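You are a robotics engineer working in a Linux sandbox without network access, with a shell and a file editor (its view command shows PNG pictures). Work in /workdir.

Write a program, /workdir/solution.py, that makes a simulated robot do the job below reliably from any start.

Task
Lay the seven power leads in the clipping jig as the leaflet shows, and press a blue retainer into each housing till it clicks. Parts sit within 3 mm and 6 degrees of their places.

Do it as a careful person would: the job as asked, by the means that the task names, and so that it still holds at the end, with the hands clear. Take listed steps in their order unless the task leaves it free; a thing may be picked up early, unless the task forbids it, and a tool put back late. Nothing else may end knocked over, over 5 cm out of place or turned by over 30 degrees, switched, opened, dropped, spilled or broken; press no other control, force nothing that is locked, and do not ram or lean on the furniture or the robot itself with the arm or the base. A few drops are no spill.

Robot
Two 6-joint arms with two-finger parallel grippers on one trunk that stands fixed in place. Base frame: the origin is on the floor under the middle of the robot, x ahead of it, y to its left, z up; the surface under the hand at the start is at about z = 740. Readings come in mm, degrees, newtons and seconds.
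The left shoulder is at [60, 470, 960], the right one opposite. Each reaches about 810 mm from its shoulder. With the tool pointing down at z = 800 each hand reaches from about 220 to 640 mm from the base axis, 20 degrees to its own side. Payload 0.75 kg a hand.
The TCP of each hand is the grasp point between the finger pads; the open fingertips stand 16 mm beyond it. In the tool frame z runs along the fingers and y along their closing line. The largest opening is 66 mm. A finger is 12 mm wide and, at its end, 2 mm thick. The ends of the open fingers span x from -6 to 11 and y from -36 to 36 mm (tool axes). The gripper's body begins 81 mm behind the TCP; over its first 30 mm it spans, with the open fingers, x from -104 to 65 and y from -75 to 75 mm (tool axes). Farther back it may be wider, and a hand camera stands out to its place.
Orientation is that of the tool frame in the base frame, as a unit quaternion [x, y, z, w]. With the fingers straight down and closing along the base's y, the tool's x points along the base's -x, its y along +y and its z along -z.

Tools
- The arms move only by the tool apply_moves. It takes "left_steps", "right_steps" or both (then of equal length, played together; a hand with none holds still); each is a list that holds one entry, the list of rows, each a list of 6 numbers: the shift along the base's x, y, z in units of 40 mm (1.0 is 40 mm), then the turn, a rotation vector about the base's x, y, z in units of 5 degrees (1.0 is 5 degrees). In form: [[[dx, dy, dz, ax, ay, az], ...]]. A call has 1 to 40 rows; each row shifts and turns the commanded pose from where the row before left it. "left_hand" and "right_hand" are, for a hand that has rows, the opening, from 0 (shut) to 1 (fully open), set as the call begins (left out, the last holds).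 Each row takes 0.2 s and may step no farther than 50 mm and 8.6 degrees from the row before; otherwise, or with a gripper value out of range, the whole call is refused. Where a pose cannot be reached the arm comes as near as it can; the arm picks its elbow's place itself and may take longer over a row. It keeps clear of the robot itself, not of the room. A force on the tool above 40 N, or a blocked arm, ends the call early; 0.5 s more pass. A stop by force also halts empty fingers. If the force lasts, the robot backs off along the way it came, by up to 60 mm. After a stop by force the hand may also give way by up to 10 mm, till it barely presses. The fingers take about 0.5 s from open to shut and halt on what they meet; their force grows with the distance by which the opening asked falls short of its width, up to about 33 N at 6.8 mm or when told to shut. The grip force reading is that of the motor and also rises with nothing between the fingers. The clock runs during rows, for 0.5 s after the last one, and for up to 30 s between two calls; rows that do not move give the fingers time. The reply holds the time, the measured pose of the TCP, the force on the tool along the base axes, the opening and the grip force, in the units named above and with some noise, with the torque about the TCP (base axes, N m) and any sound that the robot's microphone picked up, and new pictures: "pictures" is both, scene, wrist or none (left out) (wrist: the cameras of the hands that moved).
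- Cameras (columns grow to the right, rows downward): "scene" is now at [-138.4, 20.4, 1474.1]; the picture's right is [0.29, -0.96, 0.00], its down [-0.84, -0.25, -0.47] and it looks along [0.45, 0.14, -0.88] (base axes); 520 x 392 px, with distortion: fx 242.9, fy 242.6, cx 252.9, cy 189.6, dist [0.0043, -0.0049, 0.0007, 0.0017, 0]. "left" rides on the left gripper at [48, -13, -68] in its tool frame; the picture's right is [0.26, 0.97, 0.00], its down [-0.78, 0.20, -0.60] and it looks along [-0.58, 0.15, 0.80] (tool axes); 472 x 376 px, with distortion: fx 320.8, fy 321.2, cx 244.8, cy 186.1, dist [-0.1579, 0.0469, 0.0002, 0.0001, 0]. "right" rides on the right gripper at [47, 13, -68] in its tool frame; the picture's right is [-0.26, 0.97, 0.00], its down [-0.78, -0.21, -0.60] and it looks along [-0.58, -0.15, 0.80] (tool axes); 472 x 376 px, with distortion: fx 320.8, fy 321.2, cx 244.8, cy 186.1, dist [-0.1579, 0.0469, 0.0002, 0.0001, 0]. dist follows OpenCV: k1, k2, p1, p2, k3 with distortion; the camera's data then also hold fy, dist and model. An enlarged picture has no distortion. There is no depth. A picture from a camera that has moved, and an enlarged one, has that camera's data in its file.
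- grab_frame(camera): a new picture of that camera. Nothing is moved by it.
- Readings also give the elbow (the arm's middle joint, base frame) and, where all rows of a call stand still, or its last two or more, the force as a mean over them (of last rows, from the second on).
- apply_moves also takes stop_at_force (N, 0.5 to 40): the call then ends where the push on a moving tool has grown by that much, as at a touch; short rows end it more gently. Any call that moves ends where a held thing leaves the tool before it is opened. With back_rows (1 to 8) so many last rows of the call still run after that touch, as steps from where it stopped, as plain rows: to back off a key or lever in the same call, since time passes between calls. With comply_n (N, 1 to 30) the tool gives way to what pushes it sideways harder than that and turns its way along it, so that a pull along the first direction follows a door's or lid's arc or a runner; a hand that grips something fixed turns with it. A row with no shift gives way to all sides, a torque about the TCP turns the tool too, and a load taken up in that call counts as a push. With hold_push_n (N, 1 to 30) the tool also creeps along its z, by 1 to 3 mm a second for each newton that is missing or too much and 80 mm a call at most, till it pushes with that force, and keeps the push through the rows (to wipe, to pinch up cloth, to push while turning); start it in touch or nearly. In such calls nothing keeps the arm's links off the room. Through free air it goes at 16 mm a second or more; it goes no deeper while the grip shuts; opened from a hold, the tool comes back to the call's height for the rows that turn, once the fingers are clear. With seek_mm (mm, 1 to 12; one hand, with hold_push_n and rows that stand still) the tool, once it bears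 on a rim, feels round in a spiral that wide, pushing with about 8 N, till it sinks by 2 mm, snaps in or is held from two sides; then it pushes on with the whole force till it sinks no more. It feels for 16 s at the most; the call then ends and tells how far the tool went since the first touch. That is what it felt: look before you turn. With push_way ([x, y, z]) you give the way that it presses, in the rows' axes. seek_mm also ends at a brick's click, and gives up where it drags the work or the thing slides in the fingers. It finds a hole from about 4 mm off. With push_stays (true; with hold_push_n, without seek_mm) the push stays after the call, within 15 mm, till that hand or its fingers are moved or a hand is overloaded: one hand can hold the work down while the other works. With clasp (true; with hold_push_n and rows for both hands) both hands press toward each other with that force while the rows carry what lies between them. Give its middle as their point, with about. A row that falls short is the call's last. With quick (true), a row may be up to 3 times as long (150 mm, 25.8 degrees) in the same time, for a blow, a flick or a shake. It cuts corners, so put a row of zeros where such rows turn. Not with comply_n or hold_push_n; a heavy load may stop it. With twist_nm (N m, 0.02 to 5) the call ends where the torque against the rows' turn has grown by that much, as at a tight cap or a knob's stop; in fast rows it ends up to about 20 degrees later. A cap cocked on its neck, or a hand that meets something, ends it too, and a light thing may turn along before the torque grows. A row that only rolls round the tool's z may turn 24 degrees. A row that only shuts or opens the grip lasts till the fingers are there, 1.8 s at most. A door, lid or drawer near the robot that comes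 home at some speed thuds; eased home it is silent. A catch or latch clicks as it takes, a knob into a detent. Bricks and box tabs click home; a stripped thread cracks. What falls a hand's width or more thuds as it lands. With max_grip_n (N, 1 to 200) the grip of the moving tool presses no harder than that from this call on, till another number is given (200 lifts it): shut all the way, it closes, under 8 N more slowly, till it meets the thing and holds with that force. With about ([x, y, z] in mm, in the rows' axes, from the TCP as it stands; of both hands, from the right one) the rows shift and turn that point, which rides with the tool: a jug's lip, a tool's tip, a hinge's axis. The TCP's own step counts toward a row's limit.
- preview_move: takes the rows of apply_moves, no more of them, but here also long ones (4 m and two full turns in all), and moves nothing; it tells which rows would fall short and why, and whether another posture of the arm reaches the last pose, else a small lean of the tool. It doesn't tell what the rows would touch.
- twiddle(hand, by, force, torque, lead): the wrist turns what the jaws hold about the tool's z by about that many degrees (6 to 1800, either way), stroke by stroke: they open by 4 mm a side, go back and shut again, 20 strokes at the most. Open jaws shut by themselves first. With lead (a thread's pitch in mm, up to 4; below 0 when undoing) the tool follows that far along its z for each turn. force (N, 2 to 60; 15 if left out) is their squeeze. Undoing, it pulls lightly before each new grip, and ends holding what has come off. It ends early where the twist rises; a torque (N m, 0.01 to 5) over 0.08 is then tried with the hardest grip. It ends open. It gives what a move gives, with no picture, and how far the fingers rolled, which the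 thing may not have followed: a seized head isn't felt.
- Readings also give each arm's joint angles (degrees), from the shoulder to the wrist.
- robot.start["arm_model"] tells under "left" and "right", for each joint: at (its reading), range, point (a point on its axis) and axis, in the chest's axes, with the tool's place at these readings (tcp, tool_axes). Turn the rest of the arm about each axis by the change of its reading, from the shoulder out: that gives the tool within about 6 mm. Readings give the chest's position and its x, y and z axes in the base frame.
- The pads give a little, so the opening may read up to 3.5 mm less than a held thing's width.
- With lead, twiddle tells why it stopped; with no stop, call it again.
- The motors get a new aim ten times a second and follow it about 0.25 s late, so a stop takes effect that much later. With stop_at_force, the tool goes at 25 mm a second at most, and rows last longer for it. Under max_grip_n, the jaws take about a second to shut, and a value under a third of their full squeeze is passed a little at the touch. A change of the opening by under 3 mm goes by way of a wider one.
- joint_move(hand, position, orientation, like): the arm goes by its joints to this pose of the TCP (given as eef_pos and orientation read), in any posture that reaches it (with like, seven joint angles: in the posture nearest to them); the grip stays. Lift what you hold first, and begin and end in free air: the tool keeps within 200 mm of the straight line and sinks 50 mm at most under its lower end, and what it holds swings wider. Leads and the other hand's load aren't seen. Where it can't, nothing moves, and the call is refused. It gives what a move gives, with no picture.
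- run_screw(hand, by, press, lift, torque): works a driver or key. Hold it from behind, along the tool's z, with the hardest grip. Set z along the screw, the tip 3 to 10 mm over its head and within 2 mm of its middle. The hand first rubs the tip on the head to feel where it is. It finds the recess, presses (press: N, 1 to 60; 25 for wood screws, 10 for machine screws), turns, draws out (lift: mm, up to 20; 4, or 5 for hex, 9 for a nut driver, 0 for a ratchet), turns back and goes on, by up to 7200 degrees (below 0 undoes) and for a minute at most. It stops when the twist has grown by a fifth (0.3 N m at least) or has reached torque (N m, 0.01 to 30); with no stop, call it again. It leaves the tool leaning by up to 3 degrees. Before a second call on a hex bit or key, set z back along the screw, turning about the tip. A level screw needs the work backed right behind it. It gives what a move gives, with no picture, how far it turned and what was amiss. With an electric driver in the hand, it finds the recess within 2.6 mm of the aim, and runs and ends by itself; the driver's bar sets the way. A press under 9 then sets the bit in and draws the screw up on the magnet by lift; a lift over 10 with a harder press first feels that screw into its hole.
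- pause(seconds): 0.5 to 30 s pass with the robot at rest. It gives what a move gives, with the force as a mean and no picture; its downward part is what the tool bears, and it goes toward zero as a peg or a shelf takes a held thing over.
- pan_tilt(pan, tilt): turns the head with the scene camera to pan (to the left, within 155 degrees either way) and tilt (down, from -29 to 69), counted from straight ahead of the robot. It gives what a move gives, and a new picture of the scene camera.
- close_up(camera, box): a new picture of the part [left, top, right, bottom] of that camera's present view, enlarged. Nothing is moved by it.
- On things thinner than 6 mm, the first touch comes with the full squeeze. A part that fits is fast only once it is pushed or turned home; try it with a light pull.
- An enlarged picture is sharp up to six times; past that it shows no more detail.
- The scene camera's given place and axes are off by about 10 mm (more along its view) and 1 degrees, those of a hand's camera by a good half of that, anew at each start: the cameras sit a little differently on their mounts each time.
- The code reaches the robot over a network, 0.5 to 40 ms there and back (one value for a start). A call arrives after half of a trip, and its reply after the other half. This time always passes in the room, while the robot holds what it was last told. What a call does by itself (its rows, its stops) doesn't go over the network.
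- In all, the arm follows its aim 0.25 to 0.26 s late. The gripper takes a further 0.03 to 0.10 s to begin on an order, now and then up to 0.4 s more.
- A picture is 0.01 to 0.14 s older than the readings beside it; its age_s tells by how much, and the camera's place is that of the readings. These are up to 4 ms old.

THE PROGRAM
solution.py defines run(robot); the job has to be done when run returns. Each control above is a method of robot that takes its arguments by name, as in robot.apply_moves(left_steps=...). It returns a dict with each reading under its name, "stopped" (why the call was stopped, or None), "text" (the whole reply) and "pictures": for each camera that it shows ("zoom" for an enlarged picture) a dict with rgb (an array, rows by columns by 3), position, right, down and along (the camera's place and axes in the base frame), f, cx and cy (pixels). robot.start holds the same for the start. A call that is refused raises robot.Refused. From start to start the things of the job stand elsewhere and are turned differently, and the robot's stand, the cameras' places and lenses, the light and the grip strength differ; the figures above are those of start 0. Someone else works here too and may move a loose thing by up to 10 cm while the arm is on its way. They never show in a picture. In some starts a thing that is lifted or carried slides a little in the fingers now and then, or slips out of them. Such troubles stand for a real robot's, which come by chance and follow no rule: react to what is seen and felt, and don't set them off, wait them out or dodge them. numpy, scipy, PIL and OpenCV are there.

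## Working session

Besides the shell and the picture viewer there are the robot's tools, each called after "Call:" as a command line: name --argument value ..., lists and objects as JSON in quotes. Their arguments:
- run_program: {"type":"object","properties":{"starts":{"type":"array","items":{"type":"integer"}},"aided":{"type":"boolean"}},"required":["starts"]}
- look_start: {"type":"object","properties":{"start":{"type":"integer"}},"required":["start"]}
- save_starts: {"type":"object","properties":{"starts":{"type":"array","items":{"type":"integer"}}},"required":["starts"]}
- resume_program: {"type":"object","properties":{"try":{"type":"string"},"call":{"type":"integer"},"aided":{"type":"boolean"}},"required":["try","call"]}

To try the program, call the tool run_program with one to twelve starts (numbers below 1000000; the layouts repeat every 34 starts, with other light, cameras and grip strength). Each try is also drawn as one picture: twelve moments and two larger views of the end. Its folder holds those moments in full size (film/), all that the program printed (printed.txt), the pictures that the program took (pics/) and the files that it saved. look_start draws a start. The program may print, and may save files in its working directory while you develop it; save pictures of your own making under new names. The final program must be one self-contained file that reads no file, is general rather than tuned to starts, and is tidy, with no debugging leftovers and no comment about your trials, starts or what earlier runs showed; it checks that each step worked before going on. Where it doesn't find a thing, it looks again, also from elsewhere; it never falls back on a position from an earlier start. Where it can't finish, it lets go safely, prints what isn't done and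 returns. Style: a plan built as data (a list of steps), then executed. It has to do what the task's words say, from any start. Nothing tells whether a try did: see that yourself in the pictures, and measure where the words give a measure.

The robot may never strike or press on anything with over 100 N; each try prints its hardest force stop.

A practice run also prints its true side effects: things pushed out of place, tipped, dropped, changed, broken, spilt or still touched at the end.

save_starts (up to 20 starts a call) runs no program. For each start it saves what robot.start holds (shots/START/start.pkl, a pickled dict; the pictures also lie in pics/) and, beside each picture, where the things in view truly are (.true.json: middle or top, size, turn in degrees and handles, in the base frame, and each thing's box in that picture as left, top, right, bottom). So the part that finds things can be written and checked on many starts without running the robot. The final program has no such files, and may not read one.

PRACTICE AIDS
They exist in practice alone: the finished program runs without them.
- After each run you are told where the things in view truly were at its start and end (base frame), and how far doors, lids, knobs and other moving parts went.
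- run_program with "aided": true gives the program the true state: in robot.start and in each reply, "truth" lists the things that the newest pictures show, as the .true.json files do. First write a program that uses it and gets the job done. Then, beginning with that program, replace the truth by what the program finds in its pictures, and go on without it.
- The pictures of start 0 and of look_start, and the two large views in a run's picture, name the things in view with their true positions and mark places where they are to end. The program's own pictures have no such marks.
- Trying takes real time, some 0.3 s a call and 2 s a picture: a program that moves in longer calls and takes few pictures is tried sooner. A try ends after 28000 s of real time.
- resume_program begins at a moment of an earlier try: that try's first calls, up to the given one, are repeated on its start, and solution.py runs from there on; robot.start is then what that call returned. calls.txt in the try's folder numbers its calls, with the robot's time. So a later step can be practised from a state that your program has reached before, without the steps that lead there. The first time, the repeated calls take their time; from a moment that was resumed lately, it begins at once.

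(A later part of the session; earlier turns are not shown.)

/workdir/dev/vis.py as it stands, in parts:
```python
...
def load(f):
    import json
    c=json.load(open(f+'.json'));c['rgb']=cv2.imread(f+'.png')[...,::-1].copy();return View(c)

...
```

```bash
cd /workdir/dev; cat src/5_job.py; cat hooks.py; cat replay.py; cat dbg.py
```

```text
# ---------------------------------------------------------------- the job

CARRY_HEIGHT = 30                   # of a carried thing's underside
ON_A_SURFACE = spread(3, 3, 0.25, 0.4, 0.4, 5)
FIXED = spread(0.05, 0.05, 0.05, 0.02, 0.02, 0.02)


def grasp_pose(kind, pitch):
    """The tool's pose in the frame of the thing that it grips."""
    half_x, half_z = TIP_HALF_WIDTH * np.cos(np.radians(pitch)), TIP_HALF_WIDTH * np.sin(np.radians(pitch))
    x = np.mean(kind.grip_x) if kind.wired else kind.grip_x[1] - half_x
    return shift(x, 0, kind.grip_z + half_z) @ turn("y", -pitch) @ DOWN @ shift(z=-TIP)


def at_height(pose, height):
    return shift(z=height - pose[2, 3]) @ pose


def along_sight(picture, pose, deviation):
    """The covariance of a pose that is in doubt along the camera's line of sight."""
    sight = np.r_[carry(inverse(pose), picture.pose[:3, 3]), 0, 0, 0]
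    return np.outer(sight, sight) * deviation ** 2 / (sight @ sight)


class Job:
    def __init__(self, robot):
        self.robot = robot
        self.hands = [Hand(robot, side) for side in SIDES]
        self.scene_pose = None
        self.loose = {LEAD: [], CLIP: []}
        self.laid = {}              # nest: the pose of its housing
        self.clipped = set()

    def furniture(self):
        return [(HOUSING, pose) for pose in self.laid.values()] + [(RETAINER, self.laid[n] @ SEATED) for n in self.clipped]

    # ---- finding things

    def survey(self):
        for hand in self.hands:
            hand.park()
        wide = Picture(self.robot.pan_tilt(pan=3, tilt=50)["pictures"]["scene"])
        middle = np.rint(wide.pixels(carry(inverse(wide.pose), (450, 70, TABLE_IN_BASE)))).astype(int).tolist()
        corners = product(range(middle[0] - 165, middle[0] + 150, 108), (middle[1] - 81, middle[1]))
        picture = stitch([self.robot.close_up(camera="scene", box=[u, v, u + 112, v + 84])["pictures"]["zoom"]
                          for u, v in corners])
        if self.scene_pose is None:
            jig, self.scene_pose = locate_jig(picture)
            for hand in self.hands:
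                hand.base = inverse(jig)
        picture.pose = self.scene_pose
        self.overhead = Overhead(picture, (-380, 270), (-450, 450))
        for kind in self.loose:
            self.loose[kind] = [pose for _, pose in sightings(self.overhead, kind)
                                if all(kind.apart(pose, other) > 20 for shape, other in self.furniture() if shape is kind.shape)]

    def calibrate(self, side):
        hand = self.hands[list(SIDES).index(side)]
        self.make_way(hand)
        hand.park()
        if not hand.find_fingers():
            raise Setback(f"the {side} hand's camera does not show its fingers")
        sign = SIDES[side]
        for height, y, yaw, pitch, blurs in ((190, 40, 0, 10, (15, 9, 5, 2)), (100, 110, -15, 20, (9, 5, 2)),
                                             (90, 30, 20, 35, (5, 2)), (80, 80, 0, 30, (5, 2))):
            pose = self.view_of(hand, (-30, sign * y, 0), height, yaw * sign, pitch)
            hand.swing(hand.angles_for(pose, STRAIGHT_WRIST))
            hand.fingers(FULL_OPENING, rows=1)
            if hand.observe(hand.look(), JIG, np.eye(4), FIXED, 0.5, blurs) is None:
                raise Setback(f"the {side} hand's camera does not show the jig")

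    def view_of(self, hand, point, height, yaw, pitch):
        """A pose within reach, near the given yaw and pitch, from which the camera looks at a point."""
        toward = np.array(point) - carry(hand.base, shoulder(hand.side))
        bearing = np.degrees(np.arctan2(toward[1], toward[0]))
        for share in np.linspace(0, 1, 21):
            lean = pitch + share * (50 - pitch)
            pose = turn("z", yaw + share * (bearing - yaw)) @ turn("y", -lean) @ DOWN
            sight = pose[:3, :3] @ (-0.4, 0, 0.92)
            eye = point + sight * (height - carry(pose, (0, 0, TIP))[2] + carry(pose, hand.eye[:3, 3])[2]) / sight[2]
            pose = shift(*eye - carry(pose, hand.eye[:3, 3])) @ pose
            if hand.stretch(pose) < 585:
                break
        return pose

    def make_way(self, hand):
        for other in self.hands:
            if other is not hand:
                other.park()

    def spot(self, hand, kind, expected):
        """Finds the thing nearest to where it is expected in a picture from the hand's camera."""
        picture = hand.look(self.furniture())
        x, y, _ = carry(expected, kind.shape.middle)
        found = [pose for _, pose in sightings(Overhead(picture, (x - 90, x + 90), (y - 90, y + 90)), kind)]
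        for pose in sorted(found, key=lambda pose: kind.apart(pose, expected))[:1]:
            heights = np.array(kind.heights(*carry(pose, kind.shape.middle)[:2]))
            if len(heights) > 1:
                doubt = ON_A_SURFACE + along_sight(picture, pose, 10)
                pose = picture.pose @ fit(picture, kind.shape, inverse(picture.pose) @ pose, doubt).pose
                lift = heights[np.abs(heights - pose[2, 3]).argmin()] - pose[2, 3]
                sight = pose[:3, 3] - picture.pose[:3, 3]
                pose = shift(*pose[:3, 3] + sight * lift / sight[2]) @ turn("z", heading(pose))
            pose = hand.observe(picture, kind.shape, pose, ON_A_SURFACE, 0.5)
            if pose is not None:
                return shift(*pose[:3, 3]) @ turn("z", heading(pose))
        raise Setback(f"the {kind.name} is not where it was seen")

    # ---- choosing how to do it

    @staticmethod
    def strain(hand, pose):
        """How awkward a tool pose is for a hand; infinite out of reach."""
        stretch = hand.stretch(pose)
        if stretch > FULL_STRETCH - 1:
            return np.inf
        angles = hand.angles_for(pose, STRAIGHT_WRIST)
        return max(0, stretch - 578) ** 2 / 40 + max(0, 22 - abs(angles[4])) ** 2 / 30

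    def best_way(self, kind, start, goal):
        """The cost, hand and pitch of the easiest way to take a thing from start to goal."""
        return min(((rank + self.strain(hand, start @ grasp_pose(kind, pitch)) + self.strain(hand, goal @ grasp_pose(kind, pitch)),
                     hand, pitch) for hand in self.hands for rank, pitch in enumerate(kind.pitches)), key=lambda way: way[0])

    # ---- handling things

    def pick(self, hand, kind, pose, pitch, goal):
        grasp = grasp_pose(kind, pitch)
        self.make_way(hand)
        hand.rise()
        view = pose @ grasp @ shift(z=-45)
        above = shift(z=CRUISE - carry(view, (0, 0, TIP))[2]) @ view
        end = hand.angles_for(at_height(goal, CARRY_HEIGHT) @ grasp, STRAIGHT_WRIST)
        hand.swing(hand.trace(end, [view, above], 30)[-1])
        hand.move(view, **{hand.side + "_hand": 0.8})
        pose = self.spot(hand, kind, pose)
        hand.move(pose @ grasp @ shift(z=-25), **{hand.side + "_hand": (kind.width + 9) / FULL_OPENING})
        hand.glide(shift(z=1) @ pose @ grasp, pace=8)
        hand.settle(pose @ grasp, (1.0, 1.5, 0.9))
        seen = hand.observe(hand.look(self.furniture()), kind.shape, pose, spread(1, 1, 0.25, 0.4, 0.4, 1.5), 0.45)
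        if seen is None:
            raise Setback(f"the {kind.name} is not between the fingers")
        pose = shift(*seen[:3, 3]) @ turn("z", heading(seen))
        hand.settle(pose @ grasp, (1.0, 1.5, 0.9))
        hand.fingers(0, rows=4)
        if not kind.width - 5 < hand.opening < kind.width + 2:
            raise Setback(f"the fingers did not close on the {kind.name}")
        hand.load, hand.grip = kind, inverse(hand.pose) @ pose
        hand.glide(shift(z=CARRY_HEIGHT - pose[2, 3]) @ hand.pose, pace=10)
        self.check_grip(hand, hand.look(), spread(2, 1.5, 2, 3, 6, 4))

    def check_grip(self, hand, picture, doubt):
        if hand.opening < hand.load.width - 6:
            raise Setback(f"the {hand.load.name} slipped out")
        found = fit(picture, hand.load.shape, inverse(hand.eye) @ hand.grip, doubt, blurs=(5, 2))
        if found.support < 0.45:
            raise Setback(f"the {hand.load.name} is not seen in the fingers")
        hand.grip = hand.eye @ found.pose

    def release(self, hand):
        hand.relax()
        hand.fingers(hand.load.width + 14, rows=3)
        hand.load = None

    def lay(self, nest):
        goal = nest_pose(nest)
        ways = [(self.best_way(LEAD, pose, goal), k) for k, pose in enumerate(self.loose[LEAD])]
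        (cost, hand, pitch), k = min(ways, key=lambda way: way[0][0] + distance(self.loose[LEAD][way[1]], goal) / 50)
        self.pick(hand, LEAD, self.loose[LEAD].pop(k), pitch, goal)
        hand.glide(goal @ shift(-8, 0, CARRY_HEIGHT) @ inverse(hand.grip))
        picture = hand.look(self.furniture())
        hand.observe(picture, JIG, np.eye(4), FIXED, 0.5, (5, 2))
        self.check_grip(hand, picture, spread(1, 0.5, 1, 1, 3, 1))
        hand.glide(goal @ shift(-4, 0, 12) @ inverse(hand.grip), pace=8)
        hand.settle(goal @ shift(-0.5, 0, 9) @ inverse(hand.grip), (0.6, 0.8, 1.5))
        hand.move(goal @ shift(-0.3, 0, 0) @ inverse(hand.grip), pace=3)
        hand.look(self.furniture())
        self.release(hand)
        hand.glide(hand.pose @ shift(z=-40), pace=10)
        hand.fingers(45)
        picture = hand.look(self.furniture() + [(HOUSING, goal)])
        hand.observe(picture, JIG, np.eye(4), FIXED, 0.5)
        pose = hand.observe(picture, HOUSING, goal, spread(2, 1, 2, 4, 4, 2), 0.45, (5, 2))
        self.laid[nest] = goal

    def clip(self, nest):
        goal = self.laid[nest] @ SEATED
        ways = [(self.best_way(CLIP, pose, goal), k) for k, pose in enumerate(self.loose[CLIP])]
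        (cost, hand, pitch), k = min(ways, key=lambda way: way[0][0] + distance(self.loose[CLIP][way[1]], goal) / 50)
        self.pick(hand, CLIP, self.loose[CLIP].pop(k), pitch, goal)
        hand.glide(goal @ shift(-32, 0, 20) @ inverse(hand.grip))
        picture = hand.look(self.furniture())
        hand.observe(picture, JIG, np.eye(4), FIXED, 0.5, (5, 2))
        self.check_grip(hand, picture, spread(1, 0.5, 1, 1, 3, 1))
        hand.glide(goal @ shift(-20, 0, 1) @ inverse(hand.grip), pace=8)
        picture = hand.look(self.furniture())
        hand.observe(picture, JIG, np.eye(4), FIXED, 0.5)
        hand.observe(picture, HOUSING, self.laid[nest], spread(0.4, 0.3, 0.1, 0.2, 0.2, 0.6), 0.45)
        hand.settle(goal @ shift(-14, 0, 0.2) @ inverse(hand.grip), (1, 0.5, 0.5), tries=10)
        for x in (-11, -8, -4, 0, 3, 6, 9):
            hand.move(goal @ shift(x, 0, 0.2) @ inverse(hand.grip), pace=2)
            if x in (-8, 0, 9): hand.look(self.furniture())
        self.release(hand)
        hand.glide(hand.pose @ shift(z=-40), pace=10)
        hand.look(self.furniture())
        self.clipped.add(nest)


PLAN = [("survey",), ("calibrate", "right"), ("calibrate", "left"), ("lay", 1), ("lay", 2), ("clip", 1), ("clip", 2)]


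def run(robot):
    job = Job(robot)
    for action, *arguments in PLAN:
        getattr(job, action)(*arguments)

# ======== development hooks
import os, traceback, functools
MOVES=[];LOG=[];ROBOT=[None];NFIT=[0]
def say(*a): print('%6.1f'%(ROBOT[0].clock),*a)
NAMES={id(JIG):'jig',id(HOUSING):'hou',id(RETAINER):'ret'}
class Spy:
    def __init__(s,r): s._r=r;s.start=r.start;s.Refused=r.Refused;s.clock=0;s.n=0
    def __getattr__(s,name):
        def call(**kw):
            r=getattr(s._r,name)(**kw);s.n+=1;s.clock=r.get('clock',s.clock)
            LOG.append((name,kw,r if KEEP else {k:v for k,v in r.items() if k!='pictures'}))
            for k in r:
                if k not in s.start and k not in('stopped','pictures','truth') and 'allow' not in k and 'mean' not in k and 'times' not in k and k!='taken': say('  !!',k,r[k])
            if r.get('stopped'): say('  !! stopped',r['stopped'])
            return r
        return call
KEEP=True
_fit=fit
def fit(picture,shape,prior,doubt,*a,**k):
    f=_fit(picture,shape,prior,doubt,*a,**k);NFIT[0]+=1
    say('   fit#%d'%NFIT[0],'call',ROBOT[0].n,NAMES.get(id(shape),'fingers'),'sup %.2f/%d'%(f.support,f.edges),'d',f.change,'chi %.1f'%np.sqrt(f.change@np.linalg.solve(doubt,f.change)))
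    if not OFFLINE or os.environ.get('DRAW'): cv2.imwrite('fit%03d.jpg'%NFIT[0],sketch(picture,[(shape,f.pose)],2 if picture.size[0]<600 else 1))
    return f
_move=Hand.move
def move(s,*poses,**k):
    q0,a0=s.angles,s.aim;out=_move(s,*poses,**k);MOVES.append((s.side,ROBOT[0].clock,q0,a0,out[0],out[1],s.angles,s.aim,k.get('pace',20),sys._getframe(1).f_code.co_name))
    tip=carry(s.pose,(0,0,TIP))
    say('  mv',s.side[0],'tip',tip.round(1),'err',tip-carry(poses[-1],(0,0,TIP)),'F',np.round(s.reply[s.side+'_force']),'w',s.opening,*(['held',difference(np.eye(4),s.pose@s.grip).round(1)] if s.load else []))
    return out
Hand.move=move
def traced(cls,name):
    f=getattr(cls,name)
    def g(s,*a,**k):
        say(name,*[x.side if isinstance(x,Hand) else x.name if isinstance(x,Kind) else difference(np.eye(4),x).round()[[0,1,2,5]] if isinstance(x,np.ndarray) and x.shape==(4,4) else x for x in a if not isinstance(x,Picture)],'call',ROBOT[0].n)
        return f(s,*a,**k)
    setattr(cls,name,g)
for n in ('survey','calibrate','lay','clip','pick','release','relay','recover','inspect','press'):
    if hasattr(Job,n): traced(Job,n)
_obs=Hand.observe
def observe(s,picture,shape,*a,**k):
    p=_obs(s,picture,shape,*a,**k)
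    if shape is not JIG and p is not None: say('   seen',difference(np.eye(4),p))
    return p
Hand.observe=observe
_sight=sightings
def sightings(o,kind,*a,**k):
    r=_sight(o,kind,*a,**k);say('   sight',kind.name,*['%.2f(%.0f,%.0f,%.0f)'%(s,*T[:2,3],heading(T)) for s,T in r]);return r
_run=run;_init=Job.__init__;JOB=[None]
def init(s,r): JOB[0]=s;_init(s,r)
Job.__init__=init
OFFLINE=False
def run(robot):
    ROBOT[0]=Spy(robot)
    try: _run(ROBOT[0])
    except Exception: traceback.print_exc(file=sys.stdout)
    for h in JOB[0].hands: say(h.side,'errors',h.errors,'\nlags',h.lags.ravel())
    print('\n'*700)
    if not OFFLINE: pickle.dump((robot.start,LOG),open('log.pkl','wb'));pickle.dump(MOVES,open('moves.pkl','wb'))
"""python3 dev/replay.py RUN [upto-call] : reruns the current sources against a run's recorded replies"""
import glob,sys,os
src=''.join(open(f).read() for f in sorted(glob.glob('/workdir/dev/src/*.py'))+['/workdir/dev/dbg.py','/workdir/dev/hooks.py'])
def setup(run_dir,own=False):
    g={'__name__':'sol'}
    text=open(run_dir+'/solution.py').read() if own else src
    open('/tmp/sol.py','w').write(text);exec(compile(text,'/tmp/sol.py','exec'),g);g['OFFLINE']=True
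    return g
class Done(BaseException): pass
def play(run_dir,upto=10**9,own=False,quiet=False,patch=None):
    g=setup(run_dir,own)
    if patch: patch(g)
    start,log=g['pickle'].load(open(run_dir+'/log.pkl','rb'))
    class Fake:
        Refused=type('Refused',(Exception,),{})
        def __init__(s): s.start=start;s.i=0
        def __getattr__(s,n):
            def call(**k):
                if s.i>=min(upto,len(log)) or log[s.i][0]!=n: raise Done
                s.i+=1;return log[s.i-1][2]
            return call
    if quiet: g['say']=lambda *a:None
    try: g['run'](Fake())
    except Done: pass
    return g,g['JOB'][0],log
if __name__=='__main__': play(sys.argv[1],int(sys.argv[2]) if len(sys.argv)>2 else 10**9)
import pickle, json, sys, time
np.set_printoptions(suppress=True,precision=2,linewidth=170)
def sketch(p,items,sc=2,gamma=0.7,crop=None):
    im=((p.soft[...,::-1].clip(0,255)/255.)**gamma*255).astype(np.uint8)
    im=cv2.resize(im,None,fx=sc,fy=sc,interpolation=cv2.INTER_CUBIC)
    for (shape,T),col in zip(items,[(0,0,255),(0,200,0),(255,0,255),(0,255,255)]*19):
        for a,b in p.pixels(carry(T,p.visible_edges(shape,T))):
            f=lambda u:tuple(np.round(((u+0.5)*sc-0.5)*16).astype(int).tolist())
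            cv2.line(im,f(a),f(b),col,1,cv2.LINE_AA,4)
    return im
```

```bash
cd /workdir; ls . runs start0/pics shots 2>/dev/null | head -100; cat runs/014*/printed.txt | grep -v '^$' | tail -120
```

```text
.:
dev
pics
runs
shots
solution.py
start0

runs:
002_start0
003_start0
004_start0
005_start0
006_start0
007_start0
008_start10
008_start14
008_start17
008_start5
008_start7
008_start8
009_start5
010_start5
011_start14
012_start5
013_start5
014_start5

shots:
0
1
10
11
12
13
14
15
16
17
18
19
2
3
4
5
6
7
8
9

start0/pics:
000_left.json
000_left.png
000_right.json
000_right.png
000_scene.json
000_scene.png
  46.8   mv l tip [-111.9  187.1   44. ] err [ 0.49 -0.75  1.48] F [ 2.  0. -5.] w 20.9 held [-117.7  186.6   31.4   -0.1   -0.4   -0.6]
  46.8    fit#15 call 49 hou sup 0.87/92 d [ 0.37  0.64 -0.5  -0.31 -0.46 -0.74] chi 0.6
  50.0   mv l tip [-39.9  41.1  39.5] err [-1.09  1.19 -3.45] F [-8.  6.  2.] w 20.9 held [-45.7  41.2  26.6  -0.    0.3   0.2]
  50.0    fit#16 call 51 jig sup 0.92/655 d [ 0.26  0.66 -0.51  0.09 -0.01  0.04] chi 0.5
  50.0    fit#17 call 51 hou sup 0.90/92 d [-0.13 -0.04  0.1  -0.18 -0.06  0.39] chi 0.5
  52.3   mv l tip [-35.1  40.3  23.1] err [-0.37  0.48 -1.75] F [-7.  5.  2.] w 20.9 held [-40.9  40.5  10.3   0.3   0.1   0.2]
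  53.2   mv l tip [-30.9  39.9  21. ] err [ 0.33  0.04 -0.81] F [-7.  4.  3.] w 20.9 held [-36.7  40.    8.2   0.1   0.1   0.1]
  54.4   mv l tip [-31.   39.8  13.9] err [-0.02  0.01  1.11] F [ 2. -1.  3.] w 20.9 held [-36.8  40.    1.1  -0.3   0.    0. ]
  54.4 release left call 55
  58.4   mv l tip [-45.6  41.5  46.2] err [-1.78  2.16 -5.19] F [ 6. -3. -4.] w 35.9
  59.6    fit#18 call 60 jig sup 0.92/654 d [ 0.12 -0.    0.2  -0.   -0.04 -0.02] chi 0.4
  59.6    fit#19 call 60 hou sup 0.82/130 d [-0.63  0.07  0.3   0.24 -0.16 -0.06] chi 0.4
  59.6    seen [-37.13  40.07   0.3    0.24  -0.16  -0.06]
  59.6 lay 2 call 60
  59.6 pick left lead [-53. 256.  -6.   9.] 20 [-36.  80.   0.   0.] call 60
  61.5   mv l tip [-47.7  40.   76.6] err [-1.38 -1.05 -3.38] F [ 0.  0. -5.] w 44.9
  64.2   mv l tip [-58.3 254.8  52.1] err [3.37 0.14 4.13] F [ 1. -0.  3.] w 52.9
  64.2    sight lead 0.87(-53,256,9)
  64.2    fit#20 call 64 hou sup 0.81/130 d [ 0.73  0.48 -0.53  0.14  0.12  0.82] chi 0.8
  64.2    seen [-52.51 256.28  -6.04   0.09   0.06   9.82]
  65.8   mv l tip [-51.  255.3  33.4] err [ 3.06 -0.71  4.27] F [-4.  2.  3.] w 31.0
  67.7   mv l tip [-43.6 256.7   9.8] err [ 2.06 -0.81  3.14] F [-6.  1.  3.] w 31.0
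  68.7   mv l tip [-44.  256.9   7.3] err [ 1.63 -0.56  1.69] F [-1. -1.  3.] w 31.0
  69.4   mv l tip [-44.6 257.6   6.5] err [1.06 0.12 0.92] F [ 1. -2.  2.] w 31.0
  70.2   mv l tip [-45.5 258.2   5.3] err [ 0.11  0.73 -0.3 ] F [-0.  1.  1.] w 31.0
  70.2    fit#21 call 70 hou sup 0.93/134 d [ 0.26  0.32 -0.24 -0.03 -0.07 -0.18] chi 0.5
  70.2    seen [-52.43 256.42  -6.07  -0.03  -0.07   9.64]
  73.7   mv l tip [-46.1 257.1  42.5] err [ 0.12 -1.11  1.14] F [-1.  0. -6.] w 21.0 held [-52.3 255.4  31.1   0.4   0.    9.4]
  73.7    fit#22 call 73 hou sup 0.86/92 d [ 0.02  0.87 -0.44  0.13 -0.45  0.62] chi 0.6
  76.9   mv l tip [-39.   80.9  40.3] err [-0.96  1.03 -1.49] F [-6.  4.  1.] w 20.9 held [-45.5  81.   28.5   0.1   0.2   0.3]
  76.9    fit#23 call 75 jig sup 0.91/497 d [ 0.27 -0.49  0.59 -0.05 -0.07 -0.03] chi 0.6
  76.9    fit#24 call 75 hou sup 0.90/92 d [-0.05 -0.05  0.01 -0.09 -0.07 -0.07] chi 0.2
  79.2   mv l tip [-35.2  80.1  22.9] err [-1.3   0.16 -0.82] F [-6.  3.  2.] w 20.9 held [-41.8  80.1  11.2  -0.    0.2   0.2]
  80.1   mv l tip [-31.8  78.8  20.1] err [-1.34 -1.13 -0.68] F [-7.  4.  2.] w 20.9 held [-38.4  78.8   8.3  -0.1   0.1   0.2]
  80.9   mv l tip [-30.7  80.3  20.3] err [-0.28  0.4  -0.43] F [-4.  3.  2.] w 20.9 held [-37.3  80.4   8.6   0.1   0.   -0.3]
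  82.0   mv l tip [-29.4  79.4  14.2] err [ 0.86 -0.45  2.4 ] F [-6.  2.  5.] w 20.9 held [-36.   79.5   2.4  -0.1   0.1   0.3]
  82.0 release left call 80
  86.3   mv l tip [-43.   78.2  50.7] err [-0.22 -0.94 -1.19] F [ 6. -4. -4.] w 35.9
  87.4    fit#25 call 85 jig sup 0.92/559 d [-0.22  0.33 -0.01  0.01  0.07  0.08] chi 1.0
  87.4    fit#26 call 85 hou sup 0.82/131 d [-0.12  0.11  0.37  0.6  -0.17 -2.01] chi 1.0
  87.4    seen [-36.62  80.11   0.37   0.6   -0.17  -2.01]
  87.4 clip 1 call 85
  87.4 pick left retainer [-247.   52.    4.   13.] 30 [-36.  40.   6.   0.] call 85
  89.4   mv l tip [-43.4  76.2  80.6] err [ 0.23 -1.25  0.61] F [-0. -0. -5.] w 44.9
  92.6   mv l tip [-276.2   44.6   48.6] err [-1.29 -0.55  1.96] F [-1.  0.  4.] w 52.9
  92.6    sight retainer 0.80(-245,11,4) 0.54(-246,51,15) 0.52(-244,-30,0)
  92.6    fit#27 call 89 ret sup 0.90/84 d [ 2.28  0.24 -2.77  0.03 -0.04 -9.53] chi 2.0
  92.6    fit#28 call 89 ret sup 0.83/84 d [ 0.34 -0.03 -0.48  0.03  0.06  0.26] chi 0.4
  92.6    seen [-246.97   50.03    3.98    0.01    0.      5.73]
  94.2   mv l tip [-265.8   48.4   30.6] err [-0.43  0.21  1.2 ] F [-0. -1.  3.] w 28.9
  96.2   mv l tip [-251.3   47.4    9.5] err [ 1.64 -2.02  0.84] F [-3.  4.  3.] w 28.9
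  96.9   mv l tip [-253.2   49.2    8.5] err [-0.23 -0.27  0.79] F [ 1. -2.  2.] w 28.9
  96.9    fit#29 call 93 ret sup 0.84/81 d [ 0.93  0.05 -0.31 -0.01  0.08 -0.  ] chi 0.8
  96.9    seen [-246.51   50.06    3.95   -0.03    0.1     5.7 ]
  97.7   mv l tip [-253.    50.2    7.8] err [-0.49  0.78  0.09] F [-2.  4.  3.] w 28.9
 101.0   mv l tip [-251.9   50.3   36.3] err [ 0.6  -0.07  2.59] F [ 2. -3. -6.] w 19.0 held [-245.9   50.    32.6   -0.2   -0.1    6.1]
 101.0    fit#30 call 97 ret sup 0.89/46 d [-0.59  0.61  1.21  0.   -1.88  1.15] chi 0.9
 104.1   mv l tip [-75.6  40.3  26.7] err [-1.91 -0.04 -2.28] F [-5.  5.  2.] w 19.0 held [-70.4  40.   24.    0.2   0.2   0.1]
 104.1    fit#31 call 99 jig sup 0.93/414 d [-0.29 -0.98  0.79 -0.06 -0.06 -0.12] chi 0.9
 104.1    fit#32 call 99 ret sup 0.80/46 d [-0.14 -0.03 -0.22  0.3   1.2  -0.15] chi 0.6
 106.4   mv l tip [-62.2  41.3   8.3] err [-0.58  0.92 -1.82] F [-5.  4.  3.] w 19.0 held [-57.1  41.    5.4   0.6   0.5  -0. ]
 106.4    fit#33 call 101 jig sup 0.93/302 d [-0.03  0.11 -0.1   0.04  0.01 -0.03] chi 0.5
 106.4    fit#34 call 101 hou sup 0.85/40 d [-0.1   0.24  0.01 -0.02 -0.    0.07] chi 0.8
 106.4    seen [-36.58  40.21   0.    -0.02  -0.01   0.07]
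 107.4   mv l tip [-55.8  40.2   7.9] err [-0.14 -0.23 -1.38] F [-5.  5.  3.] w 19.0 held [-50.7  39.7   5.1   0.    0.2  -0.4]
 108.1   mv l tip [-56.2  39.3   8.4] err [-0.57 -1.14 -0.86] F [ 3. -2. -6.] w 19.0 held [-51.1  38.8   5.6   0.    0.   -0.2]
 108.9   mv l tip [-56.3  39.3   8.8] err [-0.67 -1.13 -0.49] F [ 6. -6. -6.] w 19.0 held [-51.2  38.9   6.    0.    0.   -0.1]
 109.6   mv l tip [-55.8  40.4   9.1] err [-0.19  0.01 -0.25] F [ 6. -6. -4.] w 19.0 held [-50.7  40.    6.3  -0.2  -0.3   0.1]
 110.6   mv l tip [-52.4  41.2   9.9] err [0.26 0.85 0.62] F [-6.  6.  2.] w 19.0 held [-47.2  40.8   7.1  -0.1  -0.1  -0.2]
 111.5   mv l tip [-49.7  41.1   9.4] err [-0.09  0.75  0.15] F [-6.  4.  2.] w 19.0 held [-44.6  40.7   6.7  -0.1  -0.1  -0.2]
 112.7   mv l tip [-44.9  40.3   9.3] err [ 0.73 -0.09 -0.04] F [-6.  5.  4.] w 19.0 held [-39.8  39.9   6.5   0.   -0.1  -0.1]
 113.6   mv l tip [-42.2  39.6   9.4] err [-0.53 -0.77  0.08] F [-7.  5.  3.] w 19.0 held [-37.   39.2   6.6  -0.   -0.1  -0.2]
 114.6   !! heard snap
 114.6   mv l tip [-41.6  39.5   9. ] err [-2.95 -0.85 -0.33] F [-13.   8.   8.] w 19.0 held [-36.5  39.2   6.1   0.1   0.2   0.2]
 115.9   mv l tip [-41.5  39.3   8.8] err [-5.89 -1.07 -0.49] F [-16.   8.   7.] w 19.0 held [-36.4  39.    6.    0.2   0.4   0.4]
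 117.5   mv l tip [-41.2  39.3   8.8] err [-8.51 -1.14 -0.52] F [-24.  12.  13.] w 19.0 held [-36.   39.    5.9   0.6   0.7   0.7]
 117.5 release left call 115
 121.3   mv l tip [-58.4  37.7  45.1] err [ 2.28 -0.75  1.25] F [ 7. -5. -5.] w 33.8
 121.3 clip 2 call 119
 121.3 pick left retainer [-246.   13.    4.    0.] 30 [-36.  80.   6.   0.] call 119
 123.0   mv l tip [-58.3  37.3  80.6] err [ 0.06 -0.47  0.58] F [ 1. -1. -5.] w 33.8
 125.8   mv l tip [-274.    14.7   47.8] err [0.68 1.39 1.16] F [ 0. -2.  3.] w 52.9
 125.8    sight retainer 0.76(-243,-29,0) 0.59(-244,12,4)
 125.8    fit#35 call 123 ret sup 0.94/84 d [ 1.05  0.1  -2.05  0.05 -0.04 -2.75] chi 0.8
 125.8    fit#36 call 123 ret sup 0.88/84 d [ 0.61  0.1  -0.73  0.07  0.04 -0.06] chi 0.7
 125.8    seen [-244.91   11.97    3.96    0.02   -0.02    1.18]
 127.5   mv l tip [-263.4   12.3   30.6] err [-0.02  0.73  1.27] F [-3.  3.  2.] w 28.9
 129.5   mv l tip [-250.7   12.3    9.9] err [0.2  0.46 1.27] F [-3.  4.  3.] w 28.9
 130.2   mv l tip [-251.    12.4    7.9] err [-0.09  0.52  0.22] F [-3.  5.  3.] w 28.9
 130.2    fit#37 call 127 ret sup 0.84/81 d [ 0.52  0.3  -0.3   0.    0.13  0.31] chi 0.7
 130.2    seen [-244.54   12.03    3.92   -0.02    0.11    1.46]
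 133.5   mv l tip [-250.6   10.2   35.6] err [ 0.53 -1.62  1.76] F [ 3. -6. -6.] w 19.0 held [-244.    10.4   31.8   -0.4   -0.     1.3]
 133.5    fit#38 call 130 ret sup 0.84/45 d [-0.16  0.25  0.22  0.33  0.65  0.04] chi 0.3
 136.8   mv l tip [-75.6  83.3  28.3] err [-0.63  3.52 -1.6 ] F [-5.  4.  2.] w 19.0 held [-69.1  83.6  24.7   0.4   0.1   0.3]
 136.8    fit#39 call 132 jig sup 0.95/299 d [ 0.2  -0.71  1.45 -0.1  -0.14 -0.12] chi 1.3
 136.8    fit#40 call 132 ret sup 0.89/45 d [-0.03 -0.01  0.24  0.15 -1.02 -0.24] chi 0.5
 139.1   mv l tip [-62.8  79.8  10.6] err [ 0.03  0.09 -0.09] F [-5.  4.  3.] w 19.0 held [-56.5  80.1   7.2   0.2   0.1  -0. ]
 139.1    fit#41 call 134 jig sup 0.94/204 d [-0.26 -0.15  0.18  0.04 -0.01  0.  ] chi 1.0
 139.1    fit#42 call 134 hou sup 0.78/40 d [ 0.03  0.04  0.02 -0.    0.01 -0.13] chi 0.3
 139.1    seen [-36.47  80.03   0.01  -0.01   0.01  -0.12]
 140.2   mv l tip [-56.4  79.5   8.9] err [ 0.42 -0.27 -1.07] F [-5.  3.  3.] w 19.0 held [-50.1  79.7   5.4  -0.    0.1   0.1]
 140.9   mv l tip [-56.7  79.7   8.5] err [ 0.21 -0.02 -1.47] F [ 6. -4. -6.] w 19.0 held [-50.3  80.    5.   -0.2   0.    0.3]
 141.6   mv l tip [-57.   79.7   9. ] err [-0.14 -0.02 -0.9 ] F [ 6. -4. -6.] w 19.0 held [-50.6  80.    5.6  -0.1   0.    0.2]
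 142.4   mv l tip [-57.7  80.3   9. ] err [-0.86  0.52 -0.99] F [ 4. -3. -6.] w 19.0 held [-51.4  80.5   5.5   0.3   0.1   0.1]
 143.1   mv l tip [-57.   80.2  10.1] err [-0.1   0.49  0.15] F [ 5. -4. -6.] w 19.0 held [-50.6  80.5   6.6   0.1   0.2  -0.4]
 144.0   mv l tip [-53.8  79.4  10.7] err [ 0.07 -0.38  0.76] F [-7.  4.  2.] w 19.0 held [-47.4  79.6   7.3   0.1  -0.1  -0.1]
 145.0   mv l tip [-52.2  78.8  10.6] err [-1.34 -0.98  0.65] F [-7.  5.  3.] w 19.0 held [-45.8  79.    7.2   0.2  -0.2  -0.3]
 146.2   mv l tip [-46.8  79.6  10.9] err [ 0.06 -0.11  0.96] F [-6.  4.  3.] w 19.0 held [-40.4  79.9   7.5   0.2  -0.3  -0.3]
 147.3   mv l tip [-42.8  79.3  11.3] err [ 0.11 -0.48  1.31] F [-7.  5.  3.] w 19.0 held [-36.4  79.5   7.8   0.1  -0.3  -0.1]
 148.3   !! heard snap
 148.3   mv l tip [-41.6  79.6   9.8] err [-1.76 -0.16 -0.1 ] F [-9.  6.  4.] w 19.0 held [-35.3  79.9   6.4   0.3  -0.1  -0. ]
 149.4   mv l tip [-41.2  79.5   8.8] err [-4.35 -0.22 -1.13] F [-15.   8.   8.] w 19.0 held [-34.9  79.8   5.4   0.4   0.2   0.3]
 150.8   mv l tip [-41.1  79.5   8.8] err [-7.24 -0.23 -1.11] F [-22.  12.  13.] w 19.0 held [-34.8  79.8   5.3   0.6   0.5   0.1]
 150.8 release left call 149
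 151.5   !! heard pop
 155.0   mv l tip [-61.1  79.4  45. ] err [ 0.11 -0.04  1.57] F [ 5. -4. -6.] w 33.8
 155.0 left errors [-0.74 -4.16  0.35  0.01  0.03 -0.11 -0.39  0.32  0.17  0.3  -0.9   4.77  0.24  0.1   0.24  0.05  3.47 -0.   -0.83  0.16 -0.57  0.39] 
lags [-0.08  0.23  0.46  1.92 -0.13  0.55 -0.47 -0.59  0.08  0.24  0.34  0.45]
 155.0 right errors [ -5.49 -12.45  -1.11  -0.02  -0.11  -0.48  -0.99   0.36  -0.25   0.65   1.83  -2.35  -0.11  -0.08   0.46  -1.85   3.17   2.54   4.96   0.97  -1.72  -0.19] 
lags [-0.2   0.2   0.47  2.15 -0.18  0.44  0.06  0.25  0.09  0.29 -0.18 -0.07]
```

View /workdir/start0/pics/000_scene.png

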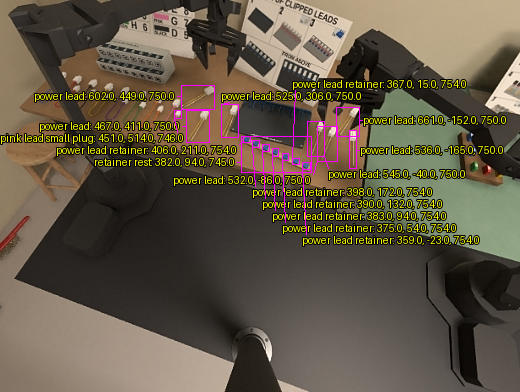

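```bash
cd /workdir; ls runs/002_start0 runs/002_start0/pics runs/014_start5 runs/014_start5/pics pics; cat shots/5/pics/000_scene.true.json | head -c 1500
```

```text
pics:

runs/002_start0:
calls.txt
film
film.png
pics
printed.txt
solution.py

runs/002_start0/pics:
000_left.json
000_left.png
000_right.json
000_right.png
000_scene.json
000_scene.png
001_zoom.json
001_zoom.png
002_zoom.json
002_zoom.png
003_scene.json
003_scene.png

runs/014_start5:
calls.txt
film
film.png
fit001.jpg
fit002.jpg
fit003.jpg
fit004.jpg
fit005.jpg
fit006.jpg
fit007.jpg
fit008.jpg
fit009.jpg
fit010.jpg
fit011.jpg
fit012.jpg
fit013.jpg
fit014.jpg
fit015.jpg
fit016.jpg
fit017.jpg
fit018.jpg
fit019.jpg
fit020.jpg
fit021.jpg
fit022.jpg
fit023.jpg
fit024.jpg
fit025.jpg
fit026.jpg
fit027.jpg
fit028.jpg
fit029.jpg
fit030.jpg
fit031.jpg
fit032.jpg
fit033.jpg
fit034.jpg
fit035.jpg
fit036.jpg
fit037.jpg
fit038.jpg
fit039.jpg
fit040.jpg
fit041.jpg
fit042.jpg
log.pkl
moves.pkl
pics
printed.txt
solution.py

runs/014_start5/pics:
000_left.json
000_left.png
000_right.json
000_right.png
000_scene.json
000_scene.png
003_scene.json
003_scene.png
004_zoom.json
004_zoom.png
005_zoom.json
005_zoom.png
006_zoom.json
006_zoom.png
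007_zoom.json
007_zoom.png
008_zoom.json
008_zoom.png
009_zoom.json
009_zoom.png
010_right.json
010_right.png
014_right.json
014_right.png
017_right.json
017_right.png
021_right.json
021_right.png
024_right.json
024_right.png
028_left.json
028_left.png
031_left.json
031_left.png
035_left.json
035_left.png
038_left.json
038_left.png
042_left.json
042_left.png
046_left.json
046_left.png
052_left.json
052_left.png
056_left.json
056_left.png
059_left.json
059_left.png
063_left.json
063_left.png
069_left.json
069_left.png
074_left.json
074_left.png
081_left.json
081_left.png
085_left.json
085_left.png
087_left.json
087_left.png
093_left.json
093_left.png
099_left.json
099_left.png
104_left.json
104_left.png
108_left.json
108_left.png
113_left.json
113_left.png
116_left.json
116_left.png
118_left.json
118_left.png
126_left.json
126_left.png
129_left.json
129_left.png
134_left.json
134_left.png
138_left.json
138_left.png
143_left.json
143_left.png
148_left.json
148_left.png
151_left.json
151_left.png
154_left.json
154_left.png
156_left.json
156_left.png
165_left.json
165_left.png
168_left.json
168_left.png
172_left.json
172_left.png
177_left.json
177_left.png
{"time_s": 0.0, "things": [{"name": "power lead", "centre": [445.0, 333.0, 750.0], "size": [22.0, 20.0, 59.0], "yaw": -90.0, "tilt": 90, "foot_top_z": [740.0, 761.0], "box": [222, 212, 244, 245]}, {"name": "power lead", "centre": [393.0, 411.0, 750.0], "size": [22.0, 20.0, 59.0], "yaw": -57.0, "tilt": 90, "foot_top_z": [740.0, 761.0], "box": [213, 215, 219, 251]}, {"name": "power lead", "centre": [511.0, 403.0, 750.0], "size": [22.0, 20.0, 59.0], "yaw": -80.0, "tilt": 90, "foot_top_z": [740.0, 761.0], "box": [219, 196, 236, 227]}, {"name": "power lead", "centre": [473.0, -34.0, 750.0], "size": [22.0, 20.0, 59.0], "yaw": -99.0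, "tilt": 90, "foot_top_z": [740.0, 761.0], "box": [316, 236, 338, 273]}, {"name": "power lead", "centre": [575.0, -44.0, 750.0], "size": [22.0, 20.0, 59.0], "yaw": -66.0, "tilt": 90, "foot_top_z": [740.0, 761.0], "box": [334, 218, 351, 255]}, {"name": "power lead", "centre": [659.0, -88.0, 750.0], "size": [22.0, 20.0, 59.0], "yaw": -64.0, "tilt": 90, "foot_top_z": [740.0, 761.0], "box": [349, 207, 367, 241]}, {"name": "power lead", "centre": [452.0, -160.0, 750.0], "size": [22.0, 20.0, 59.0], "yaw": -91.0, "tilt": 90, "foot_top_z": [740.0, 761.0], "box": [360, 252, 373, 297]}, {"name": "power lead retainer", "centre": [311.0, 197.0, 754.0], "size": [20.0, 8.0, 21.0], "yaw": -85.0, "tilt": 90, "foot_top_z": [750.0, 758.0], "box": [254, 253, 261, 261]}, {"name": "power lead retainer", "centre": [312.0, 158.0, 754.0], "size": [20.0, 8.0, 21.0], "yaw": -89.0
```

View /workdir/runs/002_start0/pics/001_zoom.png

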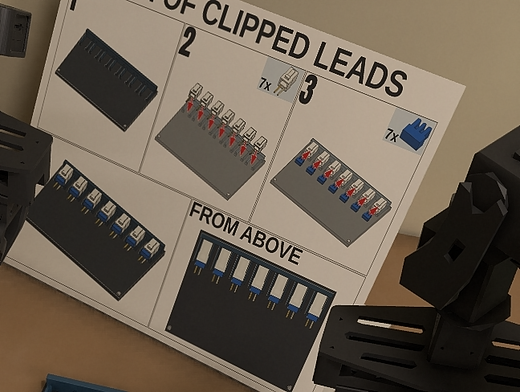

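```bash
cd /workdir/runs/014_start5/pics; cat ../../../dev/mont.py; python3 ../../../dev/mont.py /tmp/m.png 3 1.3 116_left.png 151_left.png 156_left.png 168_left.png 172_left.png 177_left.png
```

```text
import sys,cv2,numpy as np
out=sys.argv[1];nc=int(sys.argv[2]);sc=float(sys.argv[3]);fs=sys.argv[4:]
ims=[]
for f in fs:
    im=cv2.imread(f)
    if sc!=1: im=cv2.resize(im,None,fx=sc,fy=sc,interpolation=cv2.INTER_AREA if sc<1 else cv2.INTER_CUBIC)
    cv2.putText(im,f.split('/')[-1][:-4],(3,14),0,0.5,(0,255,255),1);ims.append(im)
H=max(i.shape[0] for i in ims);W=max(i.shape[1] for i in ims)
nr=-(-len(ims)//nc);M=np.zeros((nr*H,nc*W,3),np.uint8)
for k,i in enumerate(ims): M[k//nc*H:k//nc*H+i.shape[0],k%nc*W:k%nc*W+i.shape[1]]=i
cv2.imwrite(out,M)
```

View /tmp/m.png

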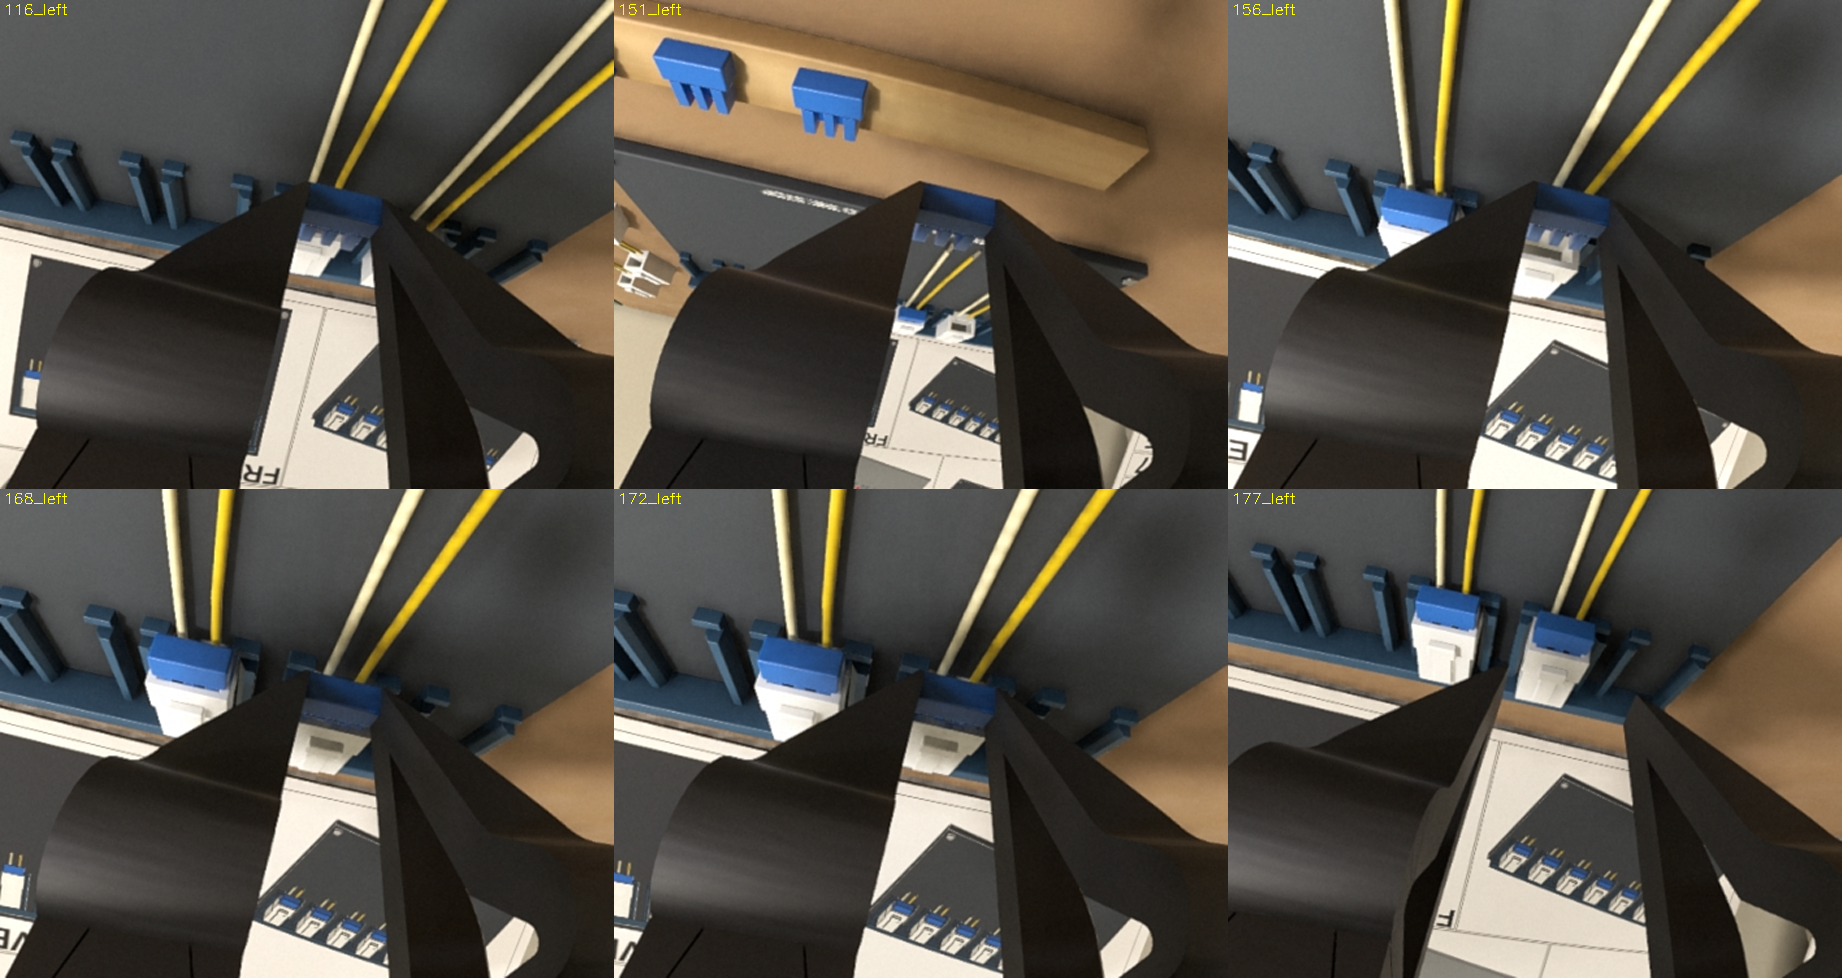

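```bash
cd /workdir/runs/014_start5; python3 - <<'E'
import cv2,pickle,numpy as np
a=cv2.imread('pics/177_left.png')[50:190,120:330]; b=cv2.imread('pics/143_left.png')
cv2.imwrite('/tmp/m.png',cv2.resize(a,None,fx=6,fy=6,interpolation=cv2.INTER_CUBIC))
start,log=pickle.load(open('log.pkl','rb'))
for i in list(range(109,119))+list(range(143,153)):
    n,k,r=log[i]
    if n=='apply_moves':
        rows=np.array(k['left_steps'][0]); print(i,len(rows),(rows.sum(0)*[40,40,40,5,5,5]).round(1),k.get('left_hand'),r['clock'],r['left_eef_pos'],r['left_force'],r['left_gripper_width'],r['left_grasp_force'],r.get('heard'))
print(log[149][2]['text'])
print(log[146][2]['text'])
E
```

```text
109 2 [ 4.   0.   0.1 -0.   0.  -0. ] None 113.6 [512.5, 187.7, 772.4] [-6.6, 5.0, 2.7] 19.0 29.0 None
111 2 [ 3.   0.   0.1 -0.   0.  -0. ] None 114.6 [513.0, 187.5, 772.1] [-13.3, 8.0, 8.3] 19.0 28.7 snap
112 4 [ 3.1 -0.3  0.1 -0.1 -0.  -0. ] None 115.9 [513.1, 187.4, 772.1] [-15.5, 7.8, 7.0] 19.0 28.9 None
113 5 [ 3.  -0.   0.1 -0.   0.  -0. ] None 117.5 [513.5, 187.1, 772.1] [-24.2, 12.4, 13.1] 19.0 29.0 None
115 1 [-8.6 -3.2  5.1  0.3  0.3  0.6] None 118.3 [513.3, 187.2, 772.2] [-0.4, -1.4, 2.1] 19.0 28.8 None
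116 3 [0. 0. 0. 0. 0. 0.] 0.5151515151515151 119.4 [513.0, 186.4, 772.2] [2.2, -3.1, -1.2] 33.8 0.1 None
117 7 [-21.3  -1.8  39.9  -0.3  -0.4  -0.5] None 121.3 [496.0, 185.6, 808.2] [6.6, -5.2, -4.7] 33.8 0.0 None
143 3 [ 4.   0.   0.1  0.   0.  -0. ] None 147.3 [511.8, 227.1, 774.7] [-6.7, 4.8, 2.8] 19.0 28.7 None
145 2 [ 3.   0.   0.1  0.   0.  -0. ] None 148.3 [512.9, 227.5, 773.5] [-9.2, 5.5, 3.6] 19.0 29.0 snap
146 3 [ 3.2 -0.5  0.2 -0.1 -0.1 -0.1] None 149.4 [513.2, 227.3, 772.6] [-15.1, 7.9, 7.7] 19.0 29.0 None
147 4 [3.  0.  0.1 0.  0.  0. ] None 150.8 [513.5, 227.2, 772.4] [-21.6, 11.9, 12.7] 19.0 28.9 None
149 1 [-8.  -1.5  3.8  0.4  0.2  0.1] None 151.5 [512.6, 227.1, 772.2] [2.8, -2.6, -1.8] 19.0 29.2 pop
150 3 [0. 0. 0. 0. 0. 0.] 0.5151515151515151 152.9 [512.7, 227.2, 772.3] [3.2, -2.0, -2.6] 33.8 0.2 None
151 8 [-22.1  -0.1  38.7  -0.1  -0.5  -0.5] None 155.0 [493.0, 227.4, 808.5] [4.9, -3.6, -6.1] 33.8 0.0 None
clock: 151.5
left_eef_pos: [512.6, 227.1, 772.2]
left_orientation: [-0.049, 0.968, -0.006, 0.247]
left_force: [2.8, -2.6, -1.8]
left_torque: [0.13, 0.12, 0.15]
left_gripper_width: 19.0
left_grasp_force: 29.2
left_joint angles: [34.5, 36.6, 0.0, 99.9, -41.0, 25.4, 74.9]
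left_elbow: [247.1, 341.8, 1164.8]
right_eef_pos: [327.7, -479.7, 926.4]
right_orientation: [0.002, 1.0, -0.001, -0.007]
right_force: [0.3, 1.8, -0.2]
right_torque: [0.01, 0.01, -0.03]
right_gripper_width: 66.0
right_grasp_force: 0.0
right_joint angles: [-2.0, -10.3, 0.0, 128.1, -0.2, 63.0, -1.8]
right_elbow: [65.1, -470.1, 1266.0]
left joints allow a turn about the tool's z of: [250.0, -100.0]
chest position: [-0.1, -0.2, 959.8]
chest axes: [[1.0, 0.0, 0.0001], [0.0, 1.0, 0.0], [-0.0001, 0.0, 1.0]]
head pan, tilt: [3.1, 50.0]
heard: pop
clock: 149.4
left_eef_pos: [513.2, 227.3, 772.6]
left_orientation: [-0.053, 0.967, -0.007, 0.249]
left_force: [-15.1, 7.9, 7.7]
left_torque: [-0.14, -0.12, -0.14]
left_gripper_width: 19.0
left_grasp_force: 29.0
left_joint angles: [34.5, 36.6, 0.0, 99.9, -41.4, 25.3, 75.7]
left_elbow: [247.1, 341.8, 1164.8]
right_eef_pos: [327.7, -479.7, 926.4]
right_orientation: [0.002, 1.0, -0.001, -0.007]
right_force: [0.3, -0.2, 1.0]
right_torque: [-0.04, 0.02, 0.0]
right_gripper_width: 66.0
right_grasp_force: 0.1
right_joint angles: [-2.0, -10.3, 0.0, 128.1, -0.2, 63.0, -1.8]
right_elbow: [65.1, -470.1, 1266.0]
left joints allow a turn about the tool's z of: [250.0, -100.0]
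chest position: [-0.3, -0.2, 959.8]
chest axes: [[1.0, 0.0, 0.0003], [0.0, 1.0, 0.0], [-0.0003, 0.0, 1.0]]
head pan, tilt: [3.1, 50.0]
```

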